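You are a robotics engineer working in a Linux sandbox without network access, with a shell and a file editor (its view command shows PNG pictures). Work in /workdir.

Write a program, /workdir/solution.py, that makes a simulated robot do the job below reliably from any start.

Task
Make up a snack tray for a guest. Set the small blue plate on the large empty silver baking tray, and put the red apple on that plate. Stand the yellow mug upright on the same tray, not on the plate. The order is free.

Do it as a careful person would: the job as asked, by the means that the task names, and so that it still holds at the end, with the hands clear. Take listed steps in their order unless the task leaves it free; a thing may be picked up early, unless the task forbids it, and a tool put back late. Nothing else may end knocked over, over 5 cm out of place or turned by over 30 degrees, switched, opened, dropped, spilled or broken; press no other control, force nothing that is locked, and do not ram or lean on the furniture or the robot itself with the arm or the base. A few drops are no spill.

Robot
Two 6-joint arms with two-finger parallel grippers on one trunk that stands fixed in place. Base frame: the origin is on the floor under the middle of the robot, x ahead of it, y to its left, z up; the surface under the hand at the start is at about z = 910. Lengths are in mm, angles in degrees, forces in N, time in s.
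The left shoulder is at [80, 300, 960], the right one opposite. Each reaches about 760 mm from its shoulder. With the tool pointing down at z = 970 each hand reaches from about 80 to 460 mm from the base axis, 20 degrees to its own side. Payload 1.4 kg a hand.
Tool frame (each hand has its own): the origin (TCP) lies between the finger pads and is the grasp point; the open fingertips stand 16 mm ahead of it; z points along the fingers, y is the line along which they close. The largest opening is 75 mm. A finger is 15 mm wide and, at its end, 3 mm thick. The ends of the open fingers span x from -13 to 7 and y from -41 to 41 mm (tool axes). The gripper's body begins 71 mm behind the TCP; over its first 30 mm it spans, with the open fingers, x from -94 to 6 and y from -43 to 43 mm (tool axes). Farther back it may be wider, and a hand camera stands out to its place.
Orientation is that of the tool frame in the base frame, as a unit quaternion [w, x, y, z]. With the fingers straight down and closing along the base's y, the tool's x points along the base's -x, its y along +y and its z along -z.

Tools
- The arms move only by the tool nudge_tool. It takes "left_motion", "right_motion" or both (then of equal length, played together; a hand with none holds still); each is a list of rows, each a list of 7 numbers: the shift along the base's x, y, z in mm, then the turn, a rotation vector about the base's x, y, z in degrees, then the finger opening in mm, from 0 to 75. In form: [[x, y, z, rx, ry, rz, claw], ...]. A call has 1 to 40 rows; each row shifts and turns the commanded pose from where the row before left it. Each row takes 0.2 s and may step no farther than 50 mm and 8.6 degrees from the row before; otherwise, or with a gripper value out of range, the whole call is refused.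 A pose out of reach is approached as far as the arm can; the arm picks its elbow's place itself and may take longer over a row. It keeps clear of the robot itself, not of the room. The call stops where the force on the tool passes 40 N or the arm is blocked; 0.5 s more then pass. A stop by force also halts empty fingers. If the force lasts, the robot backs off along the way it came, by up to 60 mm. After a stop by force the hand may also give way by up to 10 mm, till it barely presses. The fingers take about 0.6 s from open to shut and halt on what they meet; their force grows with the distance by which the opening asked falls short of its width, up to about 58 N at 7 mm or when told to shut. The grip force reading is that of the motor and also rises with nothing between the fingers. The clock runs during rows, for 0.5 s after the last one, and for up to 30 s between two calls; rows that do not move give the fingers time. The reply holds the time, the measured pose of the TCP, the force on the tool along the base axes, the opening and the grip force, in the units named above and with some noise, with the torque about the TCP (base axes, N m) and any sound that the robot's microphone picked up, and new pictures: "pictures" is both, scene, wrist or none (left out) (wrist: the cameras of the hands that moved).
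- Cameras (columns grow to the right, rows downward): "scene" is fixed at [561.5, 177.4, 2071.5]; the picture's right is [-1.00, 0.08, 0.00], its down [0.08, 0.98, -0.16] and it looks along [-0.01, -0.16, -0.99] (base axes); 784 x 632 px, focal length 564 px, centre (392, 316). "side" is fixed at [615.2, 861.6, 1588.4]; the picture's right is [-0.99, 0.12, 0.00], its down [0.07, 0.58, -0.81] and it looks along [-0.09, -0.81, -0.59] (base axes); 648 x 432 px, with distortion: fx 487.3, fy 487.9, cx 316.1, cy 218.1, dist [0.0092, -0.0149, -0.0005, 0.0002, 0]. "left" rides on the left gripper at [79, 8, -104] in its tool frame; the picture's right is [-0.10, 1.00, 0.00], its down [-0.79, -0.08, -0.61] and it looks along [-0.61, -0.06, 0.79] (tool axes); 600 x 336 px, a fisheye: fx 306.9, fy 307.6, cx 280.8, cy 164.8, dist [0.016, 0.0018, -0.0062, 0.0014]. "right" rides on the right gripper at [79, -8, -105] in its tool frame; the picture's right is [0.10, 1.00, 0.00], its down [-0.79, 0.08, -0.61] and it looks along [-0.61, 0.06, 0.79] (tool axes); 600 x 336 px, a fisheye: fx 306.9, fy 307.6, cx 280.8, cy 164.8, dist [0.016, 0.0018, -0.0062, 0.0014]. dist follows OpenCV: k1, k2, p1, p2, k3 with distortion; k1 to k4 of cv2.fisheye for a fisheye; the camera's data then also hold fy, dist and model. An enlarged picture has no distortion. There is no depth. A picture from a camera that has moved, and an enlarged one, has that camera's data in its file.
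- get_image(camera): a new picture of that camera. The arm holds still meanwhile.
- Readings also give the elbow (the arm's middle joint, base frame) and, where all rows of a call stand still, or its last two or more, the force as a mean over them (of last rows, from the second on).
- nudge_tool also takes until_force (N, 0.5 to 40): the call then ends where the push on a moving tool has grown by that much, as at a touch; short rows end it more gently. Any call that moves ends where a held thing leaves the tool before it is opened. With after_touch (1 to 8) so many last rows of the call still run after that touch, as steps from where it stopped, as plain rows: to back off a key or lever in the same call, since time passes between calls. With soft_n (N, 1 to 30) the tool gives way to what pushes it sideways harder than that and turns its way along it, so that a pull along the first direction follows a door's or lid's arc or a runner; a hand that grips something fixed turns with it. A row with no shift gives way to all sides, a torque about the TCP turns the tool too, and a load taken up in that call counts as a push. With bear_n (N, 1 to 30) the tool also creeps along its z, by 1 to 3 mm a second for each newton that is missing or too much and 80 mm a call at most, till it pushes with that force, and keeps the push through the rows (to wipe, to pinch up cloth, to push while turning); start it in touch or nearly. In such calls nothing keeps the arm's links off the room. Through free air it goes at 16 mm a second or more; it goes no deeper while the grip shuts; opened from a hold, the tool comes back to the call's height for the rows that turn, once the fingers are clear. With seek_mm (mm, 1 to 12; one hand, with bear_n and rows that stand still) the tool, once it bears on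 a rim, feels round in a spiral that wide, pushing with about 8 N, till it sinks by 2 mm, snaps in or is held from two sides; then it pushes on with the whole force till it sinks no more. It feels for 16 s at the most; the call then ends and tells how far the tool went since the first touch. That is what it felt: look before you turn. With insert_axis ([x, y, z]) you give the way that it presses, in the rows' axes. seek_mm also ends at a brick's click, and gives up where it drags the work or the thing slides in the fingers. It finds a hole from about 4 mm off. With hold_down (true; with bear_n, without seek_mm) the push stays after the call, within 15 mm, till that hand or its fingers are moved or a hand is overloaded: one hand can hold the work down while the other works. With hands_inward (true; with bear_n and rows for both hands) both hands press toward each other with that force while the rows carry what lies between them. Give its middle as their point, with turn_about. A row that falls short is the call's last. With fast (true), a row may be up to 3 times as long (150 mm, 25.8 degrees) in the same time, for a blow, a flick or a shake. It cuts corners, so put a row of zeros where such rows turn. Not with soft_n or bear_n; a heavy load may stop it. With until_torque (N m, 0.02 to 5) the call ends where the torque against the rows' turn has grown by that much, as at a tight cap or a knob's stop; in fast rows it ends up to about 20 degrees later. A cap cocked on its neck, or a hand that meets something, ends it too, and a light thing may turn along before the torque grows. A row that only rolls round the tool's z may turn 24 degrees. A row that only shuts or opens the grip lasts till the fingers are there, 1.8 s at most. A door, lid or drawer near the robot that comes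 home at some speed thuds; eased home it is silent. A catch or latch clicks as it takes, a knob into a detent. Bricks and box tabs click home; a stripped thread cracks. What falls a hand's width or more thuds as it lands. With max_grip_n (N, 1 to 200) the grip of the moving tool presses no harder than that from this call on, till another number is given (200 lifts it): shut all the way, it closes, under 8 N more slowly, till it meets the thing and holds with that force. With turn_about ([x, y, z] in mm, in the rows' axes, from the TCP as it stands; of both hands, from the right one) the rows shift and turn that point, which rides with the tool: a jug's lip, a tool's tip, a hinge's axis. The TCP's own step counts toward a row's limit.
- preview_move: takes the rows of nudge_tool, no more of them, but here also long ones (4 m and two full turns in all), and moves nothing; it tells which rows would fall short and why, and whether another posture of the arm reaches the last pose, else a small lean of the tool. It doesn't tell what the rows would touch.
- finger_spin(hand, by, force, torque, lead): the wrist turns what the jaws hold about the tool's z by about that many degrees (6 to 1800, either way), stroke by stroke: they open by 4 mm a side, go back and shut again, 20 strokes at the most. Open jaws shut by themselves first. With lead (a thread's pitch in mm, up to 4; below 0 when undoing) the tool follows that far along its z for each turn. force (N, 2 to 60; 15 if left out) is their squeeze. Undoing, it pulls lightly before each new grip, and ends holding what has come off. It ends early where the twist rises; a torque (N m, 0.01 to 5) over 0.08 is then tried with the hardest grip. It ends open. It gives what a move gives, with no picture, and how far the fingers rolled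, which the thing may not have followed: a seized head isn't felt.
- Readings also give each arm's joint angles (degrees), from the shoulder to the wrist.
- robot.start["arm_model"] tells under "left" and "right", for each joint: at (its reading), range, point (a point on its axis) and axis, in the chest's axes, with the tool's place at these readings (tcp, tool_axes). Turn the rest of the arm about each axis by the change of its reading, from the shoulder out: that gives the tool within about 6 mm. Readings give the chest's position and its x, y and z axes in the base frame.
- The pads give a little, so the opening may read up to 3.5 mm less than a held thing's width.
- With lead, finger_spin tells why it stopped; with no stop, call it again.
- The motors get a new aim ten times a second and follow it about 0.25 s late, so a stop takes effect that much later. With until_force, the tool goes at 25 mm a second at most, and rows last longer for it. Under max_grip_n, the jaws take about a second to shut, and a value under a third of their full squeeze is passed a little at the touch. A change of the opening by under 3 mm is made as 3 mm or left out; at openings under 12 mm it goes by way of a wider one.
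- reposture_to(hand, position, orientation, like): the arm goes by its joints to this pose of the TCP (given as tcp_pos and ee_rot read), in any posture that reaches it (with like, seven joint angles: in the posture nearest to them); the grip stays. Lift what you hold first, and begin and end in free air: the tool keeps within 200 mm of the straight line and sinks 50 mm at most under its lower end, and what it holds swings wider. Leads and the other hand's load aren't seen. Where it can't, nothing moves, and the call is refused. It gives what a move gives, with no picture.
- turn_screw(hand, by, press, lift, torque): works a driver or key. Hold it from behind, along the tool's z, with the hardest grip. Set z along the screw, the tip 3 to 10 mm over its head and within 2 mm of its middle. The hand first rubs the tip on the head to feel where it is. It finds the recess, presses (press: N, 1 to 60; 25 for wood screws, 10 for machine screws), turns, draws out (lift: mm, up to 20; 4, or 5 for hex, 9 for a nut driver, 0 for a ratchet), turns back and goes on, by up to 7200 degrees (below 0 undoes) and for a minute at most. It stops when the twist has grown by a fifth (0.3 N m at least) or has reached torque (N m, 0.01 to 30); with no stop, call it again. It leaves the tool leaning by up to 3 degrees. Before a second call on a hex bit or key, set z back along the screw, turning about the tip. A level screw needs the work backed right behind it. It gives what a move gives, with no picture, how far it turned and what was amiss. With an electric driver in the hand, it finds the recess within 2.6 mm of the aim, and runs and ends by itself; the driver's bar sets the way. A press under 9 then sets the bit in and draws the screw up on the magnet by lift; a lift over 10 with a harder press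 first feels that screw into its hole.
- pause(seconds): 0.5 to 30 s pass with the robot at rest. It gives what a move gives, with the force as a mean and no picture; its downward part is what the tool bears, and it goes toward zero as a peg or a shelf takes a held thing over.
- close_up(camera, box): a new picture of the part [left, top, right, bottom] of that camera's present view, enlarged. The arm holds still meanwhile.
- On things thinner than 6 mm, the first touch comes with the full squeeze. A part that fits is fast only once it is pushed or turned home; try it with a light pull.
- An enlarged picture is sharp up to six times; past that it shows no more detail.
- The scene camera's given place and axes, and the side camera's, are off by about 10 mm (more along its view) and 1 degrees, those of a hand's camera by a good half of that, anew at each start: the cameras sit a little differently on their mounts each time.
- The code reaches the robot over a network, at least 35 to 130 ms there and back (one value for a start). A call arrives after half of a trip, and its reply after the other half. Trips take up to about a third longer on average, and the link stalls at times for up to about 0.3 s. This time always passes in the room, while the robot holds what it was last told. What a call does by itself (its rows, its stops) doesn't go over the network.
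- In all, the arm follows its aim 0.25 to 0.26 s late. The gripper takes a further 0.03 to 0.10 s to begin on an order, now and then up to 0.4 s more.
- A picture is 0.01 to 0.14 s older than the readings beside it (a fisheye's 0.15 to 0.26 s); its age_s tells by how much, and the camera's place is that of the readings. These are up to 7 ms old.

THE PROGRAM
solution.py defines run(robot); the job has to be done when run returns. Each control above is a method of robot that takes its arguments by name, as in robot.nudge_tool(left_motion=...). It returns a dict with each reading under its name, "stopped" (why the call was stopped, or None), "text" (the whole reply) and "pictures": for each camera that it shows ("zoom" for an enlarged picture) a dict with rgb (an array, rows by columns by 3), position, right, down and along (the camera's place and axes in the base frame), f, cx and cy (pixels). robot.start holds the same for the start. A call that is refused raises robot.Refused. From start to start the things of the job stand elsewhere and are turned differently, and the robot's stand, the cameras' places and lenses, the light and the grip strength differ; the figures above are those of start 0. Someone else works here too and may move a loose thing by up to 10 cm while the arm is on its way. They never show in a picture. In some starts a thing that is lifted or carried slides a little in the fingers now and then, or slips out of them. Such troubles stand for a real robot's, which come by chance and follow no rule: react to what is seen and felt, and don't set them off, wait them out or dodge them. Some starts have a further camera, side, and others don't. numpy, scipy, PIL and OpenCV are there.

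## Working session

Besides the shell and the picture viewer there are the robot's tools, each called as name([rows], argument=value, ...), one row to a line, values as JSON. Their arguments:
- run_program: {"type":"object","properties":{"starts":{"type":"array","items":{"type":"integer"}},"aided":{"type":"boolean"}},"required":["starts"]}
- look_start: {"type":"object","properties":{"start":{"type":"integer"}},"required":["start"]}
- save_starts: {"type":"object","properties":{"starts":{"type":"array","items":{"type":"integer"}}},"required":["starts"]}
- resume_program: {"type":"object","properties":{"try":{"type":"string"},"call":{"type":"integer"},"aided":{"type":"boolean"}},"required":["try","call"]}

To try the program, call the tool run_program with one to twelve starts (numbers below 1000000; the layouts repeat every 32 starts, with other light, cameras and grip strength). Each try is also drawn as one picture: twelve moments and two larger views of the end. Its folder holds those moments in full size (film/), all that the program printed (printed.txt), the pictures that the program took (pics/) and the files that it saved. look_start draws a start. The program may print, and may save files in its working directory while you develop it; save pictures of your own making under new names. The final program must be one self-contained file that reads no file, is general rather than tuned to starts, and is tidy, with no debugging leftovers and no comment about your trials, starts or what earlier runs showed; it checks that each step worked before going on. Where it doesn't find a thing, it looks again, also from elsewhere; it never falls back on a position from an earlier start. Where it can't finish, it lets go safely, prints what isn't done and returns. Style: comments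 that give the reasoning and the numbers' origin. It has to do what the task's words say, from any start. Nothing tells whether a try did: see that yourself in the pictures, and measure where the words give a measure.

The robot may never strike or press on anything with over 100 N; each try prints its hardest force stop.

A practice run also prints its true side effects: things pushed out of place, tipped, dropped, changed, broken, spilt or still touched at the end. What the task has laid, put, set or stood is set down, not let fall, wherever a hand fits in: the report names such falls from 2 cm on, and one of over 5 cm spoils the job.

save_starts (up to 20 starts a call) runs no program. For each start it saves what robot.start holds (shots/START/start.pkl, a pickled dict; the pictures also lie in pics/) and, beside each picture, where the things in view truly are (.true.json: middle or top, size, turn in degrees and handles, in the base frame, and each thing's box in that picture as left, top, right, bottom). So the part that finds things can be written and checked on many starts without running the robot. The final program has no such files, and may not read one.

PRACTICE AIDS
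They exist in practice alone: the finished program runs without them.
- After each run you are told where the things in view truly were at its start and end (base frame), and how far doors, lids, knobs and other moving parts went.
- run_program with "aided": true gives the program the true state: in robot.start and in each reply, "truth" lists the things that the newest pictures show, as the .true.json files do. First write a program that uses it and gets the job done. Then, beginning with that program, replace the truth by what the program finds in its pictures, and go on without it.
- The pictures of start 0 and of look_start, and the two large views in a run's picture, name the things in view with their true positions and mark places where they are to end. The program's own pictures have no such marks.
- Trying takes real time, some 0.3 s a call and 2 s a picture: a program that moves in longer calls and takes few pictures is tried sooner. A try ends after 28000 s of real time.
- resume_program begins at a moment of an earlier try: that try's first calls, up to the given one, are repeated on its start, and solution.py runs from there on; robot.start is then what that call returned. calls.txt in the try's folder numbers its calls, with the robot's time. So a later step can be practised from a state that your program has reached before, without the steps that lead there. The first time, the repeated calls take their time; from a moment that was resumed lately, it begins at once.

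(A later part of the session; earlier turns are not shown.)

```bash
cd /workdir; cat dev/p4_vision.py dev/p5_hand.py
```

```text
def revolved(profile):
    """Surface points of a round thing from its (radius, height) profile."""
    ring = heading(np.arange(0, 360, 5.0))
    return np.concatenate([r * ring + h * UP for r, h in profile])


def tray_rim():
    half = np.array([TRAY_SIZE[0], TRAY_SIZE[1], 0]) / 2 - [TRAY_CORNER, TRAY_CORNER, 0]
    ring = heading(np.arange(2.5, 360, 5.0))
    return np.sign(ring) * half + TRAY_CORNER * ring + (TRAY_SIZE[2] - 2) * UP


class Shape:
    """What a thing looks like: its surface about the middle of its foot, and a map of its colour."""

    def __init__(self, name, surface, colour, contrast, mouth=None):
        self.name, self.surface, self.colour, self.contrast, self.mouth = name, surface, colour, contrast, mouth
        self.middle = UP * (surface[:, 2].max() + surface[:, 2].min()) / 2
        self.radius = np.linalg.norm(surface[:, :2], axis=1).max()

    def edges(self, view, foot, R, count=90):
        """Points on the thing's outline (own frame) and picture directions that lead out of its colour."""
        loops = [(self.surface, 1.0)] + ([] if self.mouth is None else [(self.mouth, -1.0)])
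        points, normals = [], []
        for cloud, sign in loops:
            pixels = view.project(foot + cloud @ R.T)
            order = cv2.convexHull(pixels.astype(np.float32), returnPoints=False)[:, 0]
            order = np.append(order, order[0])
            run = np.append(0, np.cumsum(np.linalg.norm(np.diff(pixels[order], axis=0), axis=1)))
            at = np.linspace(0, run[-1], count, endpoint=False)
            spread = np.column_stack([np.interp(at, run, cloud[order, k]) for k in range(3)])
            pixels = view.project(foot + spread @ R.T)
            along = np.roll(pixels, -1, axis=0) - np.roll(pixels, 1, axis=0)
            normal = unit(along[:, ::-1] * [1, -1] + 1e-9)
            points.append(spread)
            normals.append(normal * sign * np.sign((normal * (pixels - pixels.mean(0))).sum()))
        points, normals = np.concatenate(points), np.concatenate(normals)
        if self.mouth is not None and unit(view.position - foot) @ R[:, 2] > 0.75 and view.model != "fisheye":
            # Seen steeply from afar, a glossy side only mirrors what it stands on; the rim keeps its colour.
            rim = points[:, 2] > self.mouth[0, 2] - 5
            return points[rim], normals[rim]
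        return points, normals


class Sighting:
    """Where a thing was seen: the middle of its foot, its orientation, and how much of its outline fitted."""

    def __init__(self, shape, foot, R, matched=0.0, visible=0.0):
        self.shape, self.foot, self.R, self.matched, self.visible = shape, foot, R, matched, visible

    def shifted(self, offset):
        return Sighting(self.shape, self.foot + offset, self.R, self.matched, self.visible)

    @property
    def tilt(self):
        return np.degrees(np.arccos(np.clip(self.R[2, 2], -1, 1)))

    @property
    def lean(self):
        """The turn that takes the upright to the thing's own axis."""
        return turn(np.degrees(np.cross(UP, self.R[:, 2])))


def blue(view):
    return np.clip(-view.red - view.warm, 0.0, 0.7) * np.clip(view.light - 3.6, 0, 1)


def red(view):
    """The apple runs from red to orange; the mug's yellow and the pinkish sachets are held down."""
    beyond_orange = np.maximum(view.warm - 2.2 * view.red, 0)
    return np.clip(view.red + 0.4 * np.minimum(view.warm, 0.9) - 0.6 * beyond_orange, 0.25, 1.1)


def yellow(view):
    """Wood has about equal red and warm ratios; lettuce has a negative red one."""
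    return np.clip(view.warm - view.red + 3 * np.minimum(view.red + 0.02, 0), -0.05, 0.6)


def metal(view):
    """The tray's rim mirrors the white ceiling and window, so it is less red than the wood."""
    return -np.clip(view.red, -0.1, 0.35)


def fit_outline(view, start, freedom, reaches):
    """Moves a shape until its outline lies on colour edges of the picture.

    freedom: how far (mm, degrees) x, y, z and the turns about them are likely to be from `start`.
    reaches: how far (mm) to look for the edge in each round.
    """
    shape = start.shape
    colour = shape.colour(view)
    freedom = np.maximum(np.array(freedom, float), 1e-3)
    scale = view.pixels_per_mm(start.foot + shape.middle)
    blur = max(1.0, 0.7 * scale)
    x = np.zeros(6)

    def placed(x):
        R = turn(x[3:] * freedom[3:]) @ start.R
        return start.foot + x[:3] * freedom[:3] + (start.R - R) @ shape.middle, R

    for reach in reaches:
        foot, R = placed(x)
        points, normals = shape.edges(view, foot, R)
        pixels = view.project(foot + points @ R.T)
        span = max(reach * scale, 2.0)
        offsets = np.arange(-np.ceil(span + 2 * blur), np.ceil(span + 2 * blur) + 0.1, 0.5)
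        across = pixels[:, None] + offsets[:, None] * normals[:, None]
        fall = -ndimage.gaussian_filter1d(sample(colour, across), 2 * blur, axis=1, order=1) * 5 * blur
        fall *= ndimage.minimum_filter1d(view.shows(across), int(4 * blur) | 1, axis=1)
        best = np.argmax(fall * np.exp(-0.5 * (offsets / span) ** 2) * (np.abs(offsets) <= span), axis=1)
        strength = fall[np.arange(len(best)), best] / shape.contrast
        shown = view.shows(pixels + 2 * blur * normals) & view.shows(pixels - 2 * blur * normals)
        use = shown & (strength > 0.5)
        if use.sum() < 12:
            return Sighting(shape, foot, R)
        found = (pixels + offsets[best, None] * normals)[use]
        weight = np.sqrt(np.minimum(strength[use], 1.5) / 1.5)
        slack = max(0.3 * span, 1.0 * scale, 0.8)

        def misses(x):
            foot, R = placed(x)
            return ((view.project(foot + points[use] @ R.T) - found) * normals[use]).sum(1)

        def residuals(x):
            # Far misses count less (Cauchy), and neighbouring points share their errors, hence the half.
            m = misses(x) / slack
            return np.concatenate([0.5 * weight * np.sign(m) * np.sqrt(np.log1p(m * m)) * 2, x])

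        x = optimize.least_squares(residuals, x, method="lm", max_nfev=80).x
    close = np.abs(misses(x)) < max(1.8 * scale, 1.2)
    return Sighting(shape, *placed(x), close.sum() / max(shown.sum(), 1), shown.mean())


def likely_places(view, shape, places, R, count):
    """Those of the given foot places at which the shape's outline best parts its colour from the rest."""
    colour = shape.colour(view)
    scale = view.pixels_per_mm(places.mean(0) + shape.middle)
    middles = view.project(places + shape.middle)
    around = cv2.GaussianBlur(colour * (view.hidden == 0), (0, 0), 0.5 * shape.radius * scale)
    places = places[np.argsort(-sample(around, middles))[:6000]]
    size = int(4 * scale) | 1
    inner = cv2.dilate(cv2.blur(colour, (3, 3)), np.ones((size, size), np.uint8))
    outer = cv2.blur(colour, (size, size))
    score = np.zeros(len(places))
    cell = np.floor(places[:, :2] / 80) @ [1, 1000]       # the outline changes with the place
    for key in np.unique(cell):
        here = cell == key
        points, normals = shape.edges(view, places[here].mean(0), R, 36)
        pixels = view.project(places[here, None] + points @ R.T)
        inside, outside = pixels - 2.5 * scale * normals, pixels + 7 * scale * normals
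        shown = view.shows(inside) & view.shows(outside)
        step = np.minimum(sample(inner, inside) - sample(outer, outside), 2.5 * shape.contrast)
        score[here] = (step * shown).sum(1) / np.maximum(shown.sum(1), 0.5 * len(points))
    best = []
    while len(best) < count and score.max() > 0.35 * shape.contrast:
        best.append(places[score.argmax()])
        score[np.linalg.norm(places - best[-1], axis=1) < 20] = 0
    return best


def grid(low, high, z, step=4.0):
    x, y = np.mgrid[low[0]:high[0]:step, low[1]:high[1]:step]
    return np.column_stack([x.ravel(), y.ravel(), np.full(x.size, z)])


def find(view, shape, places, freedom, R=np.eye(3), least=0.5):
    """The best sighting of a shape among the given foot places, or None."""
    fits = [fit_outline(view, Sighting(shape, place, R), freedom, (9, 6, 4, 3, 3))
            for place in likely_places(view, shape, places, R, 3)]
    fits = [fit for fit in fits if fit.matched >= least and fit.visible >= 0.3]
    return max(fits, key=lambda fit: fit.matched * np.sqrt(fit.visible), default=None)


def turned_to_handle(view, mug):
    """The mug's sighting with its x along the handle."""
    ways = heading(np.arange(0, 360, 5.0))
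    loop = HANDLE[:, :1] * ways[:, None] + HANDLE[:, 1:] * UP
    pixels = view.project(mug.foot + loop @ mug.R.T)
    body = np.zeros_like(view.hidden)
    outline = view.project(mug.foot + (MUG.surface * [1.1, 1.1, 1]) @ mug.R.T)
    cv2.fillConvexPoly(body, cv2.convexHull(outline.round().astype(np.int32)), 1)
    shown = view.shows(pixels) & (sample(body, pixels) == 0)
    size = int(4 * view.pixels_per_mm(mug.foot)) | 1
    colour = sample(cv2.dilate(yellow(view), np.ones((size, size), np.uint8)), pixels)
    wood = np.median(colour[shown]) if shown.any() else 0.0
    # What is hidden may be the handle: it counts a little, so that it wins where no handle shows.
    score = np.where(shown, np.minimum((colour - wood) / 0.3, 1.0), 0.25).mean(1)
    score = ndimage.gaussian_filter1d(score, 1.0, mode="wrap")
    return Sighting(MUG, mug.foot, mug.R @ turn([0, 0, 5.0 * score.argmax()]), mug.matched, mug.visible)


def find_clutter(view, known):
    """Upright cylinders (x, y, radius, top) over the green and yellow things that are not part of the job."""
    step = 4.0
    tint, shown, xy = top_view(view, view.warm - view.red, TOP + 25, step)
    light, redness = (top_view(view, image, TOP + 25, step)[0] for image in (view.light, view.red))
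    coloured = (tint > np.median(tint[shown]) + 0.22) & (light > 3.9) & shown
    for shape, radius in ((MUG, 100), (APPLE, 40)):       # the mug's rim is far above the level that is looked at
        if shape in known:
            coloured &= apart(xy, known[shape].foot[:2]) > radius
    coloured = ndimage.binary_dilation(ndimage.binary_opening(coloured), iterations=1)
    # The green lettuce is 46 mm high; the two yellow biscuits on their board end at 32.
    patches, count = ndimage.label(coloured)
    green = np.append(False, ndimage.mean(redness, patches, np.arange(1, count + 1)) < 0)[patches]
    rows = np.dstack([xy, np.full(green.shape, 6.0), TOP + np.where(green, 46, 32)])
    return rows[::2, ::2][coloured[::2, ::2]]


def top_view(view, image, z, step):
    """An image of this view as seen from straight above at height z, over the work area; rows run along x."""
    x, y = np.mgrid[AREA[0][0]:AREA[1][0]:step, AREA[0][1]:AREA[1][1]:step]
    pixels = view.project(np.stack([x, y, np.full(x.shape, float(z))], -1))
    return sample(image, pixels), view.shows(pixels), np.stack([x, y], -1)


def is_dark(view, light):
    """The stone board and the robot have less than 40 % of the brightness of the wood that fills most of a picture."""
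    return light < np.percentile(view.light, 70) - 0.9


def find_tray(view, height_freedom=0):
    """The tray: a bright rectangle of its size whose rim is less red and more streaked than the wood round it."""
    step, z = 3.0, TOP + TRAY_SIZE[2]
    light, shown, xy = top_view(view, view.light, z, step)
    grey = top_view(view, metal(view), z, step)[0]
    streaks = np.minimum(ndimage.gaussian_gradient_magnitude(light, 0.7), 0.15)
    rimlike = ((grey + 1.5 * streaks) * shown + -0.2 * ~shown).astype(np.float32)
    dark = (is_dark(view, light) | ~shown).astype(np.float32)
    k = np.arange(-85, 86) * step
    offsets = np.stack(np.meshgrid(k, k, indexing="ij"), -1)
    best = (-1.0, None)
    for yaw in np.arange(-90.0, 90.0, 3.0):
        depth = tray_depth(offsets @ turn([0, 0, yaw])[:2, :2])
        rim, beyond, floor = (depth > 0) & (depth < 12), (depth < -5) & (depth > -15), depth > 20
        score = (cv2.filter2D(rimlike, -1, rim / rim.sum() - beyond / beyond.sum())
                 - 0.3 * cv2.filter2D(dark, -1, floor / floor.sum()))
        if score.max() > best[0]:
            place = xy.reshape(-1, 2)[score.argmax()]
            best = (score.max(), Sighting(TRAY, np.append(place, TOP), turn([0, 0, yaw])))
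    # The tray scores 0.15 or more where it is in full view, anything else about half of that.
    return fit_outline(view, best[1], [10, 10, height_freedom, 0, 0, 3], (8, 5, 4)) if best[0] > 0.09 else None


def tray_depth(local):
    """How far points (tray's own x, y) lie inside its outer edge; negative outside."""
    d = np.abs(local[..., :2]) - (np.array(TRAY_SIZE[:2]) / 2 - TRAY_CORNER)
    return TRAY_CORNER - np.linalg.norm(np.maximum(d, 0), axis=-1) - np.minimum(d.max(-1), 0)


PLATE = Shape("plate", revolved([(75, 17.5)]), blue, 0.12)
APPLE = Shape("apple", revolved([(32.7 * np.cos(a) ** 0.85, 30 + 30 * np.sin(a))
                                 for a in np.radians(np.arange(-84, 85, 8))]), red, 0.12)
MUG = Shape("mug", revolved([(36, 0)] + [(40, h) for h in np.linspace(6, 91, 8)]), yellow, 0.12,
            mouth=revolved([(36, 91)]))
TRAY = Shape("tray", tray_rim(), metal, 0.06)
# The middle line of the mug's handle: distance from the mug's axis, height.
HANDLE = np.array([(50, 78), (59, 77), (67, 71), (71, 60), (71, 48), (68, 36), (60, 26), (50, 22)], float)


# A finger's outline as its hand's camera sees it, from the pad's back edge round the tip to the outer face:
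# tool x, distance from the pad's face, tool z. Traced in pictures of the open hand.
FINGER_OUTLINE = np.array([(-22, 0, -4), (-8, 0, 11.2), (-4, 0, 14.7), (5, 0, 15), (6, 2, 16), (6, 3.5, 14),
                           (6, 7.7, -10), (6, 15.6, -30)])
# The finger as solid slices: tool z, back edge (tool x), thickness. The front edge stays at x = 6.
FINGER_SLICES = np.array([(15, -6, 3.5), (2, -16, 5.5), (-10, -28, 8), (-34, -48, 17.5), (-50, -62, 25),
                          (-54, -94, 26), (-71, -94, 26)])


def finger_slices(width, side, heights):
    """Corners of one finger's cross-sections at these tool z."""
    z, back, thick = FINGER_SLICES[::-1].T
    return np.array([[(x, side * (width / 2 + y), h) for x in (6, np.interp(h, z, back))
                      for y in (0, np.interp(h, z, thick))] for h in heights])


def hide_hand(view, p, R, width):
    """Marks the hand's own fingers and rail in the picture of its camera."""
    rail = np.array([(x, y, z) for x in (-94, 8) for y in np.linspace(-60, 60, 7) for z in (-62, -95)])
    parts = [rail]
    for side in (-1, 1):
        slices = finger_slices(width, side, np.arange(16.0, -72, -8))
        parts += [np.concatenate(pair) for pair in zip(slices, slices[1:])]
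    for part in parts:
        cv2.fillConvexPoly(view.hidden, cv2.convexHull(view.project(p + part @ R.T).round().astype(np.int32)), 1)
    view.hidden = cv2.dilate(view.hidden, np.ones((7, 7), np.uint8))


def mount_error(view, light, p, R, width):
    """How far (tool axes) a hand's camera sits from its stated place, judged by its dark fingertips.

    light: mean brightness of pictures taken at this opening, in which only the fingers stay put.
    Returns the shift and the mean contrast along the worse of the two fingers.
    """
    run = np.append(0, np.cumsum(np.linalg.norm(np.diff(FINGER_OUTLINE, axis=0), axis=1)))
    at = np.sort(np.append(np.linspace(0, run[-1], 26), np.linspace(run[3], run[5], 6)))
    outline = np.column_stack([np.interp(at, run, FINGER_OUTLINE[:, k]) for k in range(3)]) + [0, width / 2, 0]
    points = p + np.array([outline * [1, -1, 1], outline]) @ R.T
    pixels = view.project(points)
    normals = unit(np.gradient(pixels, axis=1)[..., ::-1] * [1, -1])
    normals *= np.sign((normals * (pixels - pixels.mean(1, keepdims=True))).sum((1, 2)))[:, None, None]

    def contrast(shifts, gap):
        pixels = view.project(points - (shifts @ view.axes.T)[:, None, None])
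        step = sample(light, pixels + gap * normals) - sample(light, pixels - gap * normals)
        return np.tanh(step / 0.8).mean(2)

    best = np.zeros(3)
    for reach, count, gap in ((18.0, 10, 3.5), (3.0, 5, 1.5), (0.8, 4, 1.0)):
        k = np.linspace(-reach, reach, 2 * count + 1)
        shifts = best + np.stack(np.meshgrid(k, k, 1.8 * k), -1).reshape(-1, 3)
        best = shifts[contrast(shifts, gap).sum(1).argmax()]
    return R.T @ view.axes @ best, contrast(best[None], 2.0).min()


def hide_load(view, thing):
    """Marks a held thing in the picture of the hand's camera."""
    outline = view.project(thing.foot + (1.12 * (thing.shape.surface - thing.shape.middle) + thing.shape.middle) @ thing.R.T)
    cv2.fillConvexPoly(view.hidden, cv2.convexHull(outline.round().astype(np.int32)), 1)


def hand_balls(width, sign):
    """A hand (sign: 1 left, -1 right) as balls in the tool frame: middles and radii; surface points have none."""
    fingers = [finger_slices(width, side, [15, 4, -8, -21, -34, -48, -56, -71]) for side in (-1, 1)]
    fingers += [(f[3:, :2] + f[3:, 2:]) / 2 for f in fingers]
    rail = np.column_stack(combinations([-94, -69, -44, -19, 6], [-43, 43], [-71, -86, -101]))
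    ends = np.column_stack(combinations([-94, 6], [-15, 15], [-71, -101]))
    points = np.concatenate([f.reshape(-1, 3) for f in fingers] + [rail, ends])
    # The motor lies on the roll axis, 44 mm beside the TCP; the camera is a 20 mm cube on a stalk.
    balls = np.array([(-44, 0, -120, 36), (-44, 0, -145, 36), (-44, 0, -170, 36), (15, 0, -128, 10),
                      (48, 0, -118, 12), (82, 8 * sign, -108, 17)], float)
    return np.concatenate([points, balls[:, :3]]), np.append(np.zeros(len(points)), balls[:, 3])
```

```bash
cd /workdir; cat dev/p6_plan.py
```

```text
# The opening on the way to a thing and from it: the plate's leaves its lower finger clear of the surface, the
# mug's leaves 17 mm to either side of its wall.
OPENINGS = {PLATE: 20.0, MUG: 40.0, APPLE: OPEN}
# Openings that mean a hold: the 5 to 7 mm of the crockery and the apple's 64 to 67, less what the pads give.
HELD_WIDTHS = {PLATE: (1.5, 12.0), MUG: (1.5, 16.0), APPLE: (50.0, 72.0)}
# Distances before the grasp at which the hand looks; at the last one the fingertips are just short of the thing.
LOOKS = {PLATE: (85, 40, 22), MUG: (80, 42), APPLE: (85, 48, 22)}
# Room left under a carried thing: about as much as it can sink in the grip before it leaves the fingers.
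# With the tray's 18 mm rim that keeps it under the 50 mm from which a fall does harm.
HEADROOM = {PLATE: 22.0, MUG: 28.0, APPLE: 18.0}
STRETCH = 130.0     # a load is looked at again after this far at most
# (radius, height) rings of each thing's lower side; the first is the ring it stands on.
UNDERSIDES = {PLATE: [(45, 0), (60, 8), (75, 16)], APPLE: [(12, 0), (26, 10), (33, 28)], MUG: [(37, 0), (40, 45)]}


class Table:
    """What stands on the worktop, as one camera sees it."""

    def __init__(self, tray, things, clutter=(), floor=TOP):
        self.tray, self.things, self.clutter, self.floor = tray, things, np.reshape(clutter, (-1, 4)), floor

    def shifted(self, offset):
        return Table(self.tray.shifted(offset), {s: t.shifted(offset) for s, t in self.things.items()},
                     self.clutter + [offset[0], offset[1], 0, offset[2]], self.floor + offset[2])

    def without(self, shape):
        return Table(self.tray, {s: t for s, t in self.things.items() if s is not shape}, self.clutter, self.floor)

    def depth(self, points):
        """How far points lie inside the tray's outer edge."""
        return tray_depth((points - self.tray.foot) @ self.tray.R)

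    def cylinders(self):
        """Upright cylinders (x, y, radius, top) that hold everything but the tray."""
        rows = [(*t.foot[:2], s.radius, t.foot[2] + s.surface[:, 2].max()) for s, t in self.things.items()]
        if MUG in self.things:
            mug = self.things[MUG]
            rows += [(*(mug.foot + r * mug.R[:, 0])[:2], 10.0, mug.foot[2] + HANDLE[0, 1] + 6) for r in (52, 67)]
        return np.concatenate([np.reshape(rows, (-1, 4)), self.clutter])

    def gap(self, points, slack=0.0):
        """Distance from each point to the nearest thing, the tray's rim or the worktop (taken `slack` lower)."""

        def to_block(beside, above):
            return np.hypot(np.maximum(beside, 0), np.maximum(above, 0)) + np.minimum(np.maximum(beside, above), 0)

        flat = points.reshape(-1, 3)
        depth, height = self.depth(flat), flat[:, 2] - self.floor
        gap = np.minimum(to_block(np.maximum(-depth, depth - TRAY_WALL), height - TRAY_SIZE[2]), height + slack)
        if PLATE in self.things:        # a dish, so that fingers may reach into it
            plate = self.things[PLATE].foot
            out = apart(flat, plate)
            top = plate[2] + np.interp(out, [UNDERSIDES[PLATE][0][0], PLATE.radius], [PLATE_FLOOR, 19])
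            gap = np.minimum(gap, to_block(out - PLATE.radius, flat[:, 2] - top))
        for x, y, radius, top in self.without(PLATE).cylinders():
            near = np.flatnonzero((flat[:, 2] < top + 100) & (np.abs(flat[:, 1] - y) < radius + 100))
            beside = np.hypot(flat[near, 0] - x, flat[near, 1] - y) - radius
            gap[near] = np.minimum(gap[near], to_block(beside, flat[near, 2] - top))
        return gap.reshape(points.shape[:-1])


class Load:
    """A thing in the hand: its foot and orientation in the tool frame."""

    def __init__(self, thing, p, R):
        self.shape, self.foot, self.axes = thing.shape, R.T @ (thing.foot - p), R.T @ thing.R

    def at(self, p, R):
        return Sighting(self.shape, p + R @ self.foot, R @ self.axes)

    def underside(self):
        """Points (tool frame) that would touch first when it is carried."""
        ring = heading(np.arange(0, 360, 20.0))
        points = np.concatenate([r * ring + h * UP for r, h in UNDERSIDES[self.shape]])
        if self.shape is MUG:
            points = np.concatenate([points, [(r + 5, 0, h - 5) for r, h in HANDLE[3:]]])
        return self.foot + points @ self.axes.T


def shortfall(value, wanted):
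    """Cost of having less than a wanted margin: 0 with all of it, 1 with none, steeply more below none."""
    return (np.maximum(wanted - value, 0) / wanted) ** 2 + 2.0 * np.maximum(-value, 0)


def clearance(arm, p, R, width, table, slack=0.0):
    """For each tool pose, the least distance from the hand and arm to anything on the worktop."""
    middles, radii = hand_balls(width, arm.sign)
    hand = p[:, None] + middles @ R.transpose(0, 2, 1)
    elbow, pitch, _ = arm.linkage.joints(arm.linkage.solve(p, R)[0])
    # The elbow's housing stands 65 mm out from its axis; the forearm tapers from it to 40.
    forearm = elbow[:, None] + np.linspace(0, 1, 7)[:, None] * (pitch - elbow)[:, None]
    return np.minimum((table.gap(hand, slack) - radii).min(1),
                      (table.gap(forearm) - [65, 50, 40, 40, 40, 40, 40]).min(1))


def cheapest(arm, shape, p, R, way, cost, table, wanted, keep):
    """Adds to each pose's cost its want of reach and of clearance, there and along `way`; sorts by the sum.

    The room of 14 degrees or 28 mm is for what a closer look may still change. Only the `keep` best poses by
    reach are tested for clearance. At the plate one fingertip has to come within 2 mm of the surface.
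    """
    stations = [p + t * way for t in (0.0, 0.33, 0.66, 1.0)]
    cost = cost + 2 * shortfall(arm.linkage.solve(p, R)[1], 14) + shortfall(arm.linkage.solve(stations[-1], R)[1], 6)
    order = np.argsort(cost)[:keep]
    slack = 12.0 if shape is PLATE else 0.0
    gap = np.min([clearance(arm, s[order], R[order], OPENINGS[shape], table, slack) for s in stations], axis=0)
    cost = cost[order] + 3 * shortfall(gap, wanted)
    return order[np.argsort(cost)], np.sort(cost)


class Grasp:
    """A way to take a thing: the tool's pose and way back out, relative to the thing's foot and upright."""

    def __init__(self, offset, R, way, cost):
        self.offset, self.R, self.way, self.cost = offset, R, way, cost

    def pose(self, thing, back=0.0):
        """Tool pose `back` mm before the grasp. A thing that stands flat shows the hand which way is truly up."""
        return thing.foot + thing.lean @ (self.offset + back * self.way), thing.lean @ self.R


def way_out(shape, R):
    """Direction in which the hand leaves a thing: back along the fingers, from the mug's rim more upward."""
    return unit(UP - R[..., 2]) if shape is MUG else -R[..., 2]


def grasps(arm, thing, table):
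    """Ways to take a thing, the best first; of those that hold it alike only the best."""
    ahead = bearing(thing.foot - arm.linkage.foot)
    shape = thing.shape
    if shape is PLATE:
        # The rim is a cone that slopes by 30 degrees: one finger goes under it at that slope, 18 mm deep and
        # 5 mm below it. The pads' middle is 5 mm off the TCP, and a rim that is held off its middle rolls.
        yaw, tilt, roll = combinations(ahead + np.arange(-70, 71, 7.0), [60.0], [-90.0, 90.0])
        R = tool_axes(yaw, tilt, roll)
        across = R[..., 1] * np.sign(R[:, 2:, 1])
        offset = -75 * heading(yaw) + 17 * UP + 3 * R[..., 2] + (OPENINGS[PLATE] / 2 - 5) * across + 5 * R[..., 0]
        # The camera is best on the robot's inner side, where nothing tall stands.
        cost, kind = ((yaw - ahead) / 70) ** 2 + 0.3 * (R[:, 1, 0] * arm.sign > 0), roll
    elif shape is MUG:
        # The mug is wider than the fingers open, so they pinch its wall where it runs along their tilt, with the
        # tips 24 mm below the rim. The inner finger's edges then meet the rim evenly on both sides.
        yaw, tilt, side = combinations(ahead + np.arange(-70, 71, 10.0), np.arange(10, 59, 4.0), [-1.0, 1.0])
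        R = tool_axes(yaw, tilt, 0 * yaw)
        middle = 24 * (np.tan(np.radians(45 - tilt)) - np.tan(np.radians(tilt))) / 2
        offset = 38 * heading(yaw + 90 * side) + (92 - 24) * UP - 0.7 * middle[:, None] * heading(yaw) - 15 * R[..., 2]
        from_handle = np.abs(wrap(yaw + 90 * side - bearing(thing.R[:, 0])))
        cost = ((yaw - ahead) / 100) ** 2 + ((tilt - 20) / 30) ** 2 + shortfall(from_handle - 35, 40)
        kind = 2 * tilt + side
    else:
        # The apple is 64 to 67 mm wide and the fingers open 75: the pads go round its middle. At full stretch the
        # fingertips, 15 mm ahead of the TCP, do; a roll then swings the camera out from under the hand.
        yaw, tilt, roll, short = combinations(ahead + np.arange(-60, 61, 10.0), np.arange(22, 71, 3.0),
                                              np.arange(-40, 41, 10.0), [-3.0, 5.0, 12.0])
        R = tool_axes(yaw, tilt, roll)
        offset = 31 * UP + np.interp(short, [-3, 12], [6, -3])[:, None] * R[..., 0] - short[:, None] * R[..., 2]
        cost = ((yaw - ahead) / 120) ** 2 + ((tilt - 25) / 80) ** 2 + (roll / 90) ** 2 + ((short + 3) / 14) ** 2
        kind = tilt
    way = way_out(shape, R)
    # Up to 7 degrees, a lean is the error of the arm's readings, which the worktop shares.
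    lean = thing.lean if thing.tilt > 7 else np.eye(3)
    order, cost = cheapest(arm, shape, thing.foot + offset @ lean.T, lean @ R, LOOKS[shape][0] * way, cost,
                           table.without(shape), 14, keep=2000)
    firsts = np.sort(np.unique(kind[order], return_index=True)[1])
    return [Grasp(offset[order[k]], R[order[k]], way[order[k]], cost[k]) for k in firsts]


def tray_spots(table, least_depth):
    """Places on the tray's floor, 10 mm apart, at least so far inside its outer edge."""
    x, y = combinations(np.arange(-190, 191, 10.0), np.arange(-130, 131, 10.0))
    spots = table.tray.foot + np.column_stack([x, y, np.full(x.size, TRAY_FLOOR)]) @ table.tray.R.T
    return spots[table.depth(spots) >= least_depth]


def mug_spot_cost(table, spots, plates, shoulder, apple_follows):
    """Cost of the mug at each spot (columns) with the plate at each of its places (rows).

    It should have 30 mm to the plate and to the tray's wall, twice what the aim may be off. Beyond 470 mm from
    the shoulder the hand can't stay steep enough for a firm pinch.
    """
    beside = apart(spots, plates[:, None]) - PLATE.radius - MUG.radius
    cost = (2 * shortfall(beside - 6, 30) + 2 * shortfall(table.depth(spots) - TRAY_WALL - MUG.radius - 4, 26)
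            + (np.maximum(apart(spots, shoulder) - 470, 0) / 150) ** 2)
    if apple_follows:
        # The hand that brings the apple lies low over the 220 mm behind it, on the way and most of all at the plate.
        hindrance = 0
        for t in (0.0, 0.25, 0.5):
            apples = (plates + t * (table.things[APPLE].foot - plates))[:, None]
            toward = unit((shoulder - apples) * [1, 1, 0])
            along = np.clip(((spots - apples) * toward).sum(-1), 0, 220)
            aside = apart(spots, apples + along[..., None] * toward)
            hindrance = np.maximum(hindrance, (1 - t) * (np.maximum(110 - aside, 0) / 110) ** 2)
        cost = cost + hindrance * (1 + (apart(plates, shoulder) / 600) ** 6)[:, None]
    return cost


def spots_for(shape, table, shoulder, apple_follows):
    """Places where a thing may be set down, and their costs; shoulder: that of the arm for the mug and apple."""
    if shape is APPLE:
        # The plate's floor is flat for 45 mm round its middle, so the apple may stand a little toward the arm.
        plate = table.things[PLATE].foot
        off = np.array([0.0, 8.0, 16.0])
        return plate + PLATE_FLOOR * UP + off[:, None] * unit((shoulder - plate) * [1, 1, 0]), (off / 22) ** 2
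    mug_spots = tray_spots(table, TRAY_WALL + MUG.radius + 6)
    if shape is MUG:
        plate = table.things[PLATE].foot if PLATE in table.things else table.tray.foot
        spots, cost = mug_spots, mug_spot_cost(table, mug_spots, plate[None], shoulder, apple_follows)[0]
    else:
        # The plate has to leave a good spot for the mug, and to lie where the apple can easily be brought.
        spots = tray_spots(table, PLATE.radius + 14)
        cost = (1.5 * shortfall(table.depth(spots) - PLATE.radius - 10, 30)
                + (np.maximum(apart(spots, shoulder) - 560, 0) / 100) ** 2
                + mug_spot_cost(table, mug_spots, spots, shoulder, apple_follows).min(1))
    for x, y, radius, _ in table.without(shape).without(PLATE).cylinders():
        cost = cost + 2 * shortfall(apart(spots, np.array([x, y, 0])) - radius - shape.radius - 5, 20)
    best = np.argsort(cost)[:40]
    return spots[best], cost[best]


def placing(arm, load, spots, spot_cost, table, last=None):
    """The best tool pose at which the load stands on one of the spots, and its cost; last: the pose chosen before."""
    shape = load.shape
    # The tool's orientation with the load upright and the fingers pointing along the base's x.
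    upright = load.axes.T
    upright = turn([0, 0, -bearing(upright[:, 2])]) @ upright
    # Leaning the load (its far side down) lifts the hand off the tray's rim; it rocks flat as it is let go.
    # The mug would only tip from about 40 degrees on, and the apple can't leave the dish.
    leans, banks, tolerated = {PLATE: ([0.0, 3, 6, 9, 12], [0.0], 14), MUG: ([-12.0, -6, 0, 6, 12], [0.0], 6),
                               APPLE: (np.arange(-18, 25, 6.0), np.arange(-24, 25, 12.0), 18)}[shape]
    spot, swing, lean, bank = combinations(np.arange(len(spots)), np.arange(-70, 71, 7.0), leans, banks)
    yaw = bearing((spots[spot] - arm.linkage.foot).T) + swing
    R = turn(yaw[:, None] * UP) @ turn(np.column_stack([bank, lean, 0 * lean])) @ upright
    slant = np.hypot(lean, bank)
    p = spots[spot] + UNDERSIDES[shape][0][0] * np.sin(np.radians(slant))[:, None] * UP - R @ load.foot
    cost = spot_cost[spot] + (swing / 110) ** 2 + (slant / tolerated) ** 2
    if last is not None:        # small changes of the picture shouldn't send the hand to and fro
        cost = cost + np.minimum(apart(p, last[0]) / 100 + np.linalg.norm(R - last[1], axis=(1, 2)) / 2, 0.6)
    if shape is MUG:
        handle = spots[spot] + (HANDLE[:, 0].max() + 5) * R @ load.axes[:, 0]
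        cost = cost + shortfall(table.depth(handle) + 15, 35)
        for x, y, radius, _ in table.cylinders():
            cost = cost + shortfall(apart(handle, np.array([x, y, 0])) - radius - 5, 20)
    order, cost = cheapest(arm, shape, p, R, 50 * way_out(shape, R), cost, table, 8 if shape is PLATE else 14, keep=600)
    return (p[order[0]], R[order[0]]), cost[0]


def at_level(arm, pose, z):
    return arm.linkage.nearest(np.append(pose[0][:2], z), pose[1])


def route(arm, goal, table):
    """The lowest way of an empty hand to a pose that clears the things on the worktop: up, across and down."""
    best = (-np.inf, None)
    for level in min(arm.p[2], goal[0][2]) + np.arange(0, 200, 10.0):
        a, b = (at_level(arm, pose, max(level, pose[0][2])) for pose in (arm.pose, goal))
        path = line(arm.pose, a, 35) + arm.by_joints(a, b, 45) + line(b, goal, 30)
        p, R = (np.array(x) for x in zip(arm.pose, *path))
        # The 28 mm cover the cameras' error and the arm's straying; near its ends a way can't be clearer than they are.
        spare = clearance(arm, p, R, max(arm.width, arm.opening), table) - 28
        excused = np.minimum(*(min(spare[k], 0) - 2 + 0.25 * np.linalg.norm(p - p[k], axis=1) for k in (0, -1)))
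        worst = (spare - np.minimum(excused, 0)).min()
        if worst >= 0:
            return path
        if worst > best[0] + 1:
            best = (worst, path)
    return best[1]


def stretch(arm, load, goal, table):
    """The next part of a load's way to over `goal`, as low as it can be: poses, and whether it is the last part.

    It runs straight, so that the load stays upright, but bends aside where that saves lifting it over something.
    """
    parts = np.ceil(max(apart(arm.p, goal[0]), 1.0) / STRETCH)
    p, R = between(arm.pose, goal, 1 / parts)
    options = []
    for aside in (0.0,) if parts == 1 else (0.0, -25.0, 25.0, -50.0, 50.0):
        end = (arm.p + turn(aside * UP) @ (p - arm.p), R)
        for level in goal[0][2] + np.arange(16, 170, 4.0):
            a, b = at_level(arm, arm.pose, level), at_level(arm, end, level)
            across = [a] + line(a, b, 22)
            ps, Rs = (np.array(x) for x in zip(*across))
            # 10 mm to all sides, and the rest of the headroom below.
            sunk = ps[:, None] + load.underside() @ Rs.transpose(0, 2, 1) - (HEADROOM[load.shape] - 10) * UP
            if table.gap(sunk).min() >= 10 and clearance(arm, ps, Rs, arm.width, table).min() >= 14:
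                break
        options.append((max(level - goal[0][2], 45) + 0.5 * apart(b[0], goal[0]), line(arm.pose, a, 16) + across))
        if level - goal[0][2] <= 50 and aside == 0:
            break
    return min(options, key=lambda option: option[0])[1], parts == 1
```

```bash
cd /workdir; cat dev/p7_job.py
```

```text
FLAT = [10, 10, 0, 0, 0, 0]     # freedom of a thing that stands on a known level


def identify(view, shape, table, least=0.5):
    """Finds a thing anywhere on the worktop and stands it on what bears it: worktop, board, tray or plate."""
    thing = find(view, shape, grid(*AREA, TOP), FLAT, least=least)
    if thing is None:
        return None
    z = TOP
    round_it = view.project(thing.foot + (shape.radius + 12) * heading(np.arange(0, 360, 15.0)))
    if shape is APPLE and PLATE in table.things and apart(thing.foot, table.things[PLATE].foot) < 60:
        z = table.things[PLATE].foot[2] + PLATE_FLOOR
    elif table.depth(thing.foot) > 0:
        z += TRAY_FLOOR
    elif is_dark(view, np.median(sample(view.light, round_it))):
        z += BOARD
    thing = fit_outline(view, Sighting(shape, view.on_level(view.project(thing.foot), z), thing.R), FLAT, (4, 3))
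    return turned_to_handle(view, thing) if shape is MUG else thing


def locate(view, expected, within, lean):
    """The thing as a hand's camera sees it, up to `within` mm and about `lean` degrees from as expected, or None."""
    shape = expected.shape
    lean = 0 if shape is APPLE else lean
    if within <= 30:
        seen = fit_outline(view, expected, [8, 8, 8, lean, lean, 0], (8, 5, 4, 3, 3))
        if seen.matched >= 0.6 and seen.visible >= 0.3:
            return seen
    places = [grid(expected.foot - within, expected.foot + within, expected.foot[2] + dz) for dz in (-24, -12, 0, 12)]
    return find(view, shape, np.concatenate(places), [12, 12, 12, lean, lean, 0], expected.R)


class Job:
    def __init__(self, robot):
        self.robot = robot
        self.left, self.right = Arm(robot, "left"), Arm(robot, "right")
        self.rises = {}             # by how much each fixed camera stands higher than stated
        self.table = None           # as the scene camera sees it
        self.mug_first = False

    # ---- Looking

    def overview(self, camera="scene"):
        """A picture of a fixed camera. The tray's known size tells once how high that camera really is."""
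        view = View(self.robot.get_image(camera=camera)["pictures"][camera])
        if camera not in self.rises:
            tray = find_tray(view, 6)
            if tray is not None:
                self.rises[camera] = TOP - tray.foot[2]
        view.position[2] += self.rises.get(camera, 0.0)
        return view

    def views(self):
        """Pictures of the worktop from ever more places; swinging an arm also uncovers what it may have hidden."""
        yield self.overview()
        if "side" in self.robot.start["pictures"]:
            yield self.overview("side")
        for arm in (self.left, self.right):
            for swing in (0, -30, 60):
                self.park(arm, swing)
                yield self.overview()
                view = arm.look()
                view.position -= arm.offset
                yield view
            self.park(arm)

    def survey(self):
        """Finds the tray and the three things afresh; what one picture doesn't show is sought in the next."""
        table = None
        for view in self.views():
            tray = None if view.model == "fisheye" else find_tray(view)
            if table is None and tray is not None:
                table, first = Table(tray, {}), view
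            elif tray is not None:
                view.position += table.tray.foot - tray.foot        # the cameras are to agree on the tray
            if table is None:
                continue
            for shape in (PLATE, MUG, APPLE):
                if shape not in table.things:
                    thing = identify(view, shape, table, 0.5 if view is first else 0.7)
                    if thing is not None:
                        table.things[shape] = thing
            if len(table.things) == 3:
                break
        if table is None:
            raise Trouble("the tray is not to be seen")
        self.table = Table(table.tray, table.things, find_clutter(first, table.things))
        for arm in (self.left, self.right):
            self.park(arm)

    def refresh(self, held=None):
        """Notes what has been moved, with an arm in the way: what is hidden is taken to stand where it stood."""
        view, table = self.overview(), self.table
        tray = find_tray(view)
        # A part that is hidden shifts a fit by a few millimetres, so only more than 12 count as a move.
        if tray is not None and table.depth(tray.foot + TRAY.surface @ tray.R.T).min() < -12:
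            if tray.matched > fit_outline(view, table.tray, [2, 2, 0, 0, 0, 0.5], (4,)).matched + 0.1:
                table.tray = tray
        for shape, old in table.without(held).things.items():
            thing = identify(view, shape, table, 0.75)
            if thing is not None and 12 < apart(thing.foot, old.foot) < 160:
                table.things[shape] = thing
        return view

    def seen_by(self, arm):
        return self.table.shifted(arm.offset)

    def agrees(self, arm, seen):
        """Takes a hand's sighting as the measure of that arm's offset, unless the thing must have been moved.

        The scene camera and an arm may be 60 mm apart at first; from place to place that changes by half as much.
        """
        offset = seen.foot - self.table.things[seen.shape].foot
        if apart(offset, arm.offset) > (30 if arm.offset.any() else 60):
            return False
        arm.offset = offset
        return True

    def missing(self):
        """The things that are not yet where they belong; each must be clear of any rim by a few millimetres."""
        if self.table is None:
            return [PLATE, APPLE, MUG]
        plate, apple, mug = (self.table.things.get(shape) for shape in (PLATE, APPLE, MUG))
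        done = {
            PLATE: plate is not None and self.table.depth(plate.foot) > PLATE.radius + 7,
            APPLE: apple is not None and plate is not None and apart(apple.foot, plate.foot) < 45,
            # The mug is only recognised by its round, open mouth, so one that is found stands upright.
            MUG: mug is not None and self.table.depth(mug.foot) > MUG.radius + TRAY_WALL - 3
            and (plate is None or apart(mug.foot, plate.foot) > PLATE.radius + MUG.radius + 2),
        }
        return [shape for shape, ok in done.items() if not ok]

    # ---- Planning

    def spots(self, arm, shape, table):
        shoulder = (self.left if shape is PLATE else arm).linkage.foot
        return spots_for(shape, table, shoulder, self.mug_first)

    def plan(self, arm, thing, table):
        """The grasp that is best for taking a thing and setting it down, and the cost of both."""
        others = table.without(thing.shape)
        spots = self.spots(arm, thing.shape, others)
        best = (None, np.inf)
        for grasp in grasps(arm, thing, table):
            if grasp.cost < best[1]:
                cost = grasp.cost + placing(arm, Load(thing, *grasp.pose(thing)), *spots, others)[1]
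                best = min(best, (grasp, cost), key=lambda option: option[1])
        return best

    def next_thing(self, todo):
        """The plate comes first, then the apple, unless the mug is in the way of the hand that takes it."""
        self.mug_first = False
        if APPLE in todo and MUG in todo:
            table = self.seen_by(self.left)
            hindered, free = (grasps(self.left, table.things[APPLE], t)[0].cost for t in (table, table.without(MUG)))
            self.mug_first = hindered > free + 0.3
        return PLATE if PLATE in todo else MUG if self.mug_first else todo[0]

    def choose_arm(self, shape):
        """The arm on the thing's side, or the other one if that is much better placed; and its grasp."""
        options = []
        for arm in sorted((self.left, self.right), key=lambda a: apart(a.linkage.foot, self.table.things[shape].foot)):
            table = self.seen_by(arm)
            options.append((arm, *self.plan(arm, table.things[shape], table)))
            if options[-1][2] < 4:      # from about 4 on, some margin is wholly used up
                break
        return min(options, key=lambda option: option[2])[:2]

    # ---- Moving

    def park(self, arm, swing=30):
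        """Folds an arm back behind the worktop's edge, swung outward, with its camera facing the worktop."""
        goal = arm.linkage.pose([swing * arm.sign, -35, 112, 70, 0, 0])
        if np.linalg.norm(arm.p - goal[0]) > 25:
            arm.follow(route(arm, goal, self.seen_by(arm)) if self.table else arm.by_joints(arm.pose, goal, 45))

    def prepare(self):
        """Parks both arms, and on the way finds out where their cameras sit."""
        for arm in (self.left, self.right):
            # A hand may begin below the worktop's edge: it goes straight up, to over the mug's height.
            arm.follow(line(arm.pose, (np.append(arm.p[:2], max(arm.p[2], TOP + 105)), arm.R), 35))
            views = [View(self.robot.start["pictures"][arm.side]), arm.picture()]
            for swing in (30, 0, -20):      # the dark fingers need a light background in some of the pictures
                self.park(arm, swing)
                views.append(arm.picture())
                if arm.calibrate(views) > 0.4:
                    break
            self.park(arm)

    def approach(self, arm, shape, grasp):
        """Brings the hand before a thing, and plans anew with what its camera shows; returns grasp and sighting."""
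        table = self.seen_by(arm)
        arm.opening = OPENINGS[shape]
        p, R = grasp.pose(table.things[shape], LOOKS[shape][0])
        arm.follow(route(arm, at_level(arm, (p, R), p[2] + 20), table))     # higher: the arm's error isn't known yet
        self.refresh()
        expected = self.seen_by(arm).things[shape]
        # A thing that lies across the tray's rim leans by up to 14 degrees.
        seen = locate(arm.look(), expected, 70, 8 if abs(table.depth(expected.foot)) < shape.radius else 2.5)
        if seen is None or not self.agrees(arm, seen):
            raise Trouble(f"the {shape.name} is not where it was")
        table = self.seen_by(arm)
        grasp = self.plan(arm, seen, table)[0]
        arm.follow(route(arm, arm.linkage.nearest(*grasp.pose(seen, LOOKS[shape][0])), table))
        return grasp, seen

    def pick(self, arm, shape, grasp):
        """Takes a thing and lifts it a little; returns how it lies in the hand."""
        grasp, seen = self.approach(arm, shape, grasp)
        for back in LOOKS[shape]:
            arm.settle(*grasp.pose(seen, back), within=4 if back > 60 else 1.5)
            last, seen = seen, locate(arm.look(), seen, 24, 2.5)
            if seen is None or apart(seen.foot, last.foot) > 18:      # twice what two looks differ by
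                raise Trouble(f"the {shape.name} has moved")
        self.agrees(arm, seen)
        arm.settle(*grasp.pose(seen, LOOKS[shape][-1]))
        arm.settle(*grasp.pose(seen), step=12, tries=2)
        load = Load(seen, *arm.pose)
        # Crockery is held off its middle and needs the full grip; 30 N is twenty times the apple's weight.
        arm.grip(0.0, max_grip_n=30 if shape is APPLE else 200)
        if not self.holds(arm, shape):
            raise Trouble(f"the {shape.name} was missed")
        arm.relax()
        arm.settle(arm.p + 25 * UP, arm.R, within=4, step=15, tries=4)
        return self.check_load(arm, load)[0]

    def holds(self, arm, shape):
        return arm.opening == 0 and HELD_WIDTHS[shape][0] < arm.width < HELD_WIDTHS[shape][1]

    def check_load(self, arm, load):
        """Makes sure that the load is still held and sees how it lies now; returns that and the picture."""
        view = arm.look()
        if not self.holds(arm, load.shape):
            raise Trouble(f"the {load.shape.name} has slipped out")
        seen = locate(view, load.at(*arm.pose), 24, 8)
        return load if seen is None else Load(seen, *arm.pose), view

    def take_bearings(self, arm, load, view):
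        """Near the tray, measures the arm's offset there and notes whether the tray or the plate has been moved."""
        held = load.at(*arm.pose)
        scene = self.refresh(load.shape)
        if load.shape is PLATE:         # it is held by its edge, so the scene camera sees it
            foot = held.foot - arm.offset
            seen = find(scene, PLATE, grid(foot - 80, foot + 80, foot[2]), FLAT, held.R, 0.6)
            if seen is not None:
                arm.offset = held.foot - seen.foot
        elif PLATE in self.table.things:
            plate = self.seen_by(arm).things[PLATE]
            hide_load(view, held)
            # The camera's aim is off by some 3 degrees, so a plate that is farther tells nothing new.
            seen = locate(view, plate, 110, 2.5) if apart(plate.foot, view.position) < 330 else None
            if seen is not None and seen.matched > 0.65 and seen.visible > 0.45 and not self.agrees(arm, seen):
                self.table.things[PLATE] = Sighting(PLATE, np.append((seen.foot - arm.offset)[:2], plate.foot[2] - arm.offset[2]), np.eye(3))

    def deliver(self, arm, load):
        """Carries a load to its place, choosing that anew after every look, and sets it down."""
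        goal, arrived = None, False
        for _ in range(12):
            table = self.seen_by(arm).without(load.shape)
            goal = placing(arm, load, *self.spots(arm, load.shape, table), table, goal)[0]
            if arrived and apart(arm.p, goal[0]) < 25 and np.linalg.norm(turn_between(arm.R, goal[1])) < 12:
                break
            path, arrived = stretch(arm, load, goal, table)
            arm.follow(path)
            load, view = self.check_load(arm, load)
            if apart(arm.p, goal[0]) < 1.2 * STRETCH:
                self.take_bearings(arm, load, view)
        else:
            raise Trouble(f"the {load.shape.name} can't be brought to its place")
        arm.settle(*at_level(arm, goal, arm.p[2]), within=3)
        arm.settle(*at_level(arm, goal, goal[0][2] + 22), within=3)
        self.lower(arm, *goal)
        self.let_go(arm, load.shape)

    def lower(self, arm, p, R):
        """Goes down in steps of 6 mm until the load stands; p: where that is expected.

        The force readings are too rough for these light things, but the soft arm stays behind its command when
        they touch. Friction alone can hold it for two steps, so well above p it takes four to be sure.
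        """
        heights, stalled = [arm.p[2]], 0
        while stalled < (2 if arm.p[2] < p[2] + 14 else 4):
            if len(heights) > 30:
                raise Trouble("nothing was felt under the load")
            arm.follow([at_level(arm, (p, R), heights[0] - 6 * len(heights))], learn=False)
            stalled = stalled + 1 if heights[-1] - arm.p[2] < 1.8 else 0
            heights.append(arm.p[2])
        arm.relax()

    def let_go(self, arm, shape):
        """Opens the hand and draws it back."""
        arm.grip(OPENINGS[shape])
        way = way_out(shape, arm.R)
        if shape is PLATE:      # flatter at first, so that the lower finger doesn't lift the rim
            arm.follow(line(arm.pose, (arm.p + 24 * unit(way * [1, 1, 0.75]), arm.R), 10))
        arm.follow(line(arm.pose, (arm.p + 60 * way, arm.R), 15))

    def recover(self, arm, shape):
        """After a trouble, sets down what the hand may still hold and takes the arm out of the way."""
        for step in (lambda: self.holds(arm, shape) and self.lower(arm, arm.p - 60 * UP, arm.R),
                     lambda: self.let_go(arm, shape), lambda: self.park(arm)):
            try:
                step()
            except Trouble as trouble:
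                print("While backing off:", trouble)

    def work(self):
        self.prepare()
        attempts = {PLATE: 0, APPLE: 0, MUG: 0}
        while True:
            self.survey()
            missing = self.missing()
            # Five attempts allow for a thing being moved, missed and dropped; the apple needs the plate in place.
            todo = [shape for shape in missing if shape in self.table.things and attempts[shape] < 5]
            if APPLE in todo and PLATE in missing and PLATE not in todo:
                todo.remove(APPLE)
            if not todo:
                return
            shape = self.next_thing(todo)
            attempts[shape] += 1
            arm, grasp = self.choose_arm(shape)
            try:
                self.deliver(arm, self.pick(arm, shape, grasp))
                self.park(arm)
            except Trouble as trouble:
                print("Looking again:", trouble)
                self.recover(arm, shape)


def run(robot):
    job = Job(robot)
    try:
        job.work()
    except Trouble as trouble:      # only comes from looking and parking, with empty hands
        print("Giving up:", trouble)
    places = {PLATE: "the plate is not on the tray", APPLE: "the apple is not on the plate",
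              MUG: "the mug does not stand on the tray"}
    missing = [places[shape] for shape in job.missing()]
    print("Not done: " + "; ".join(missing) + "." if missing else "The snack tray is made up.")
```

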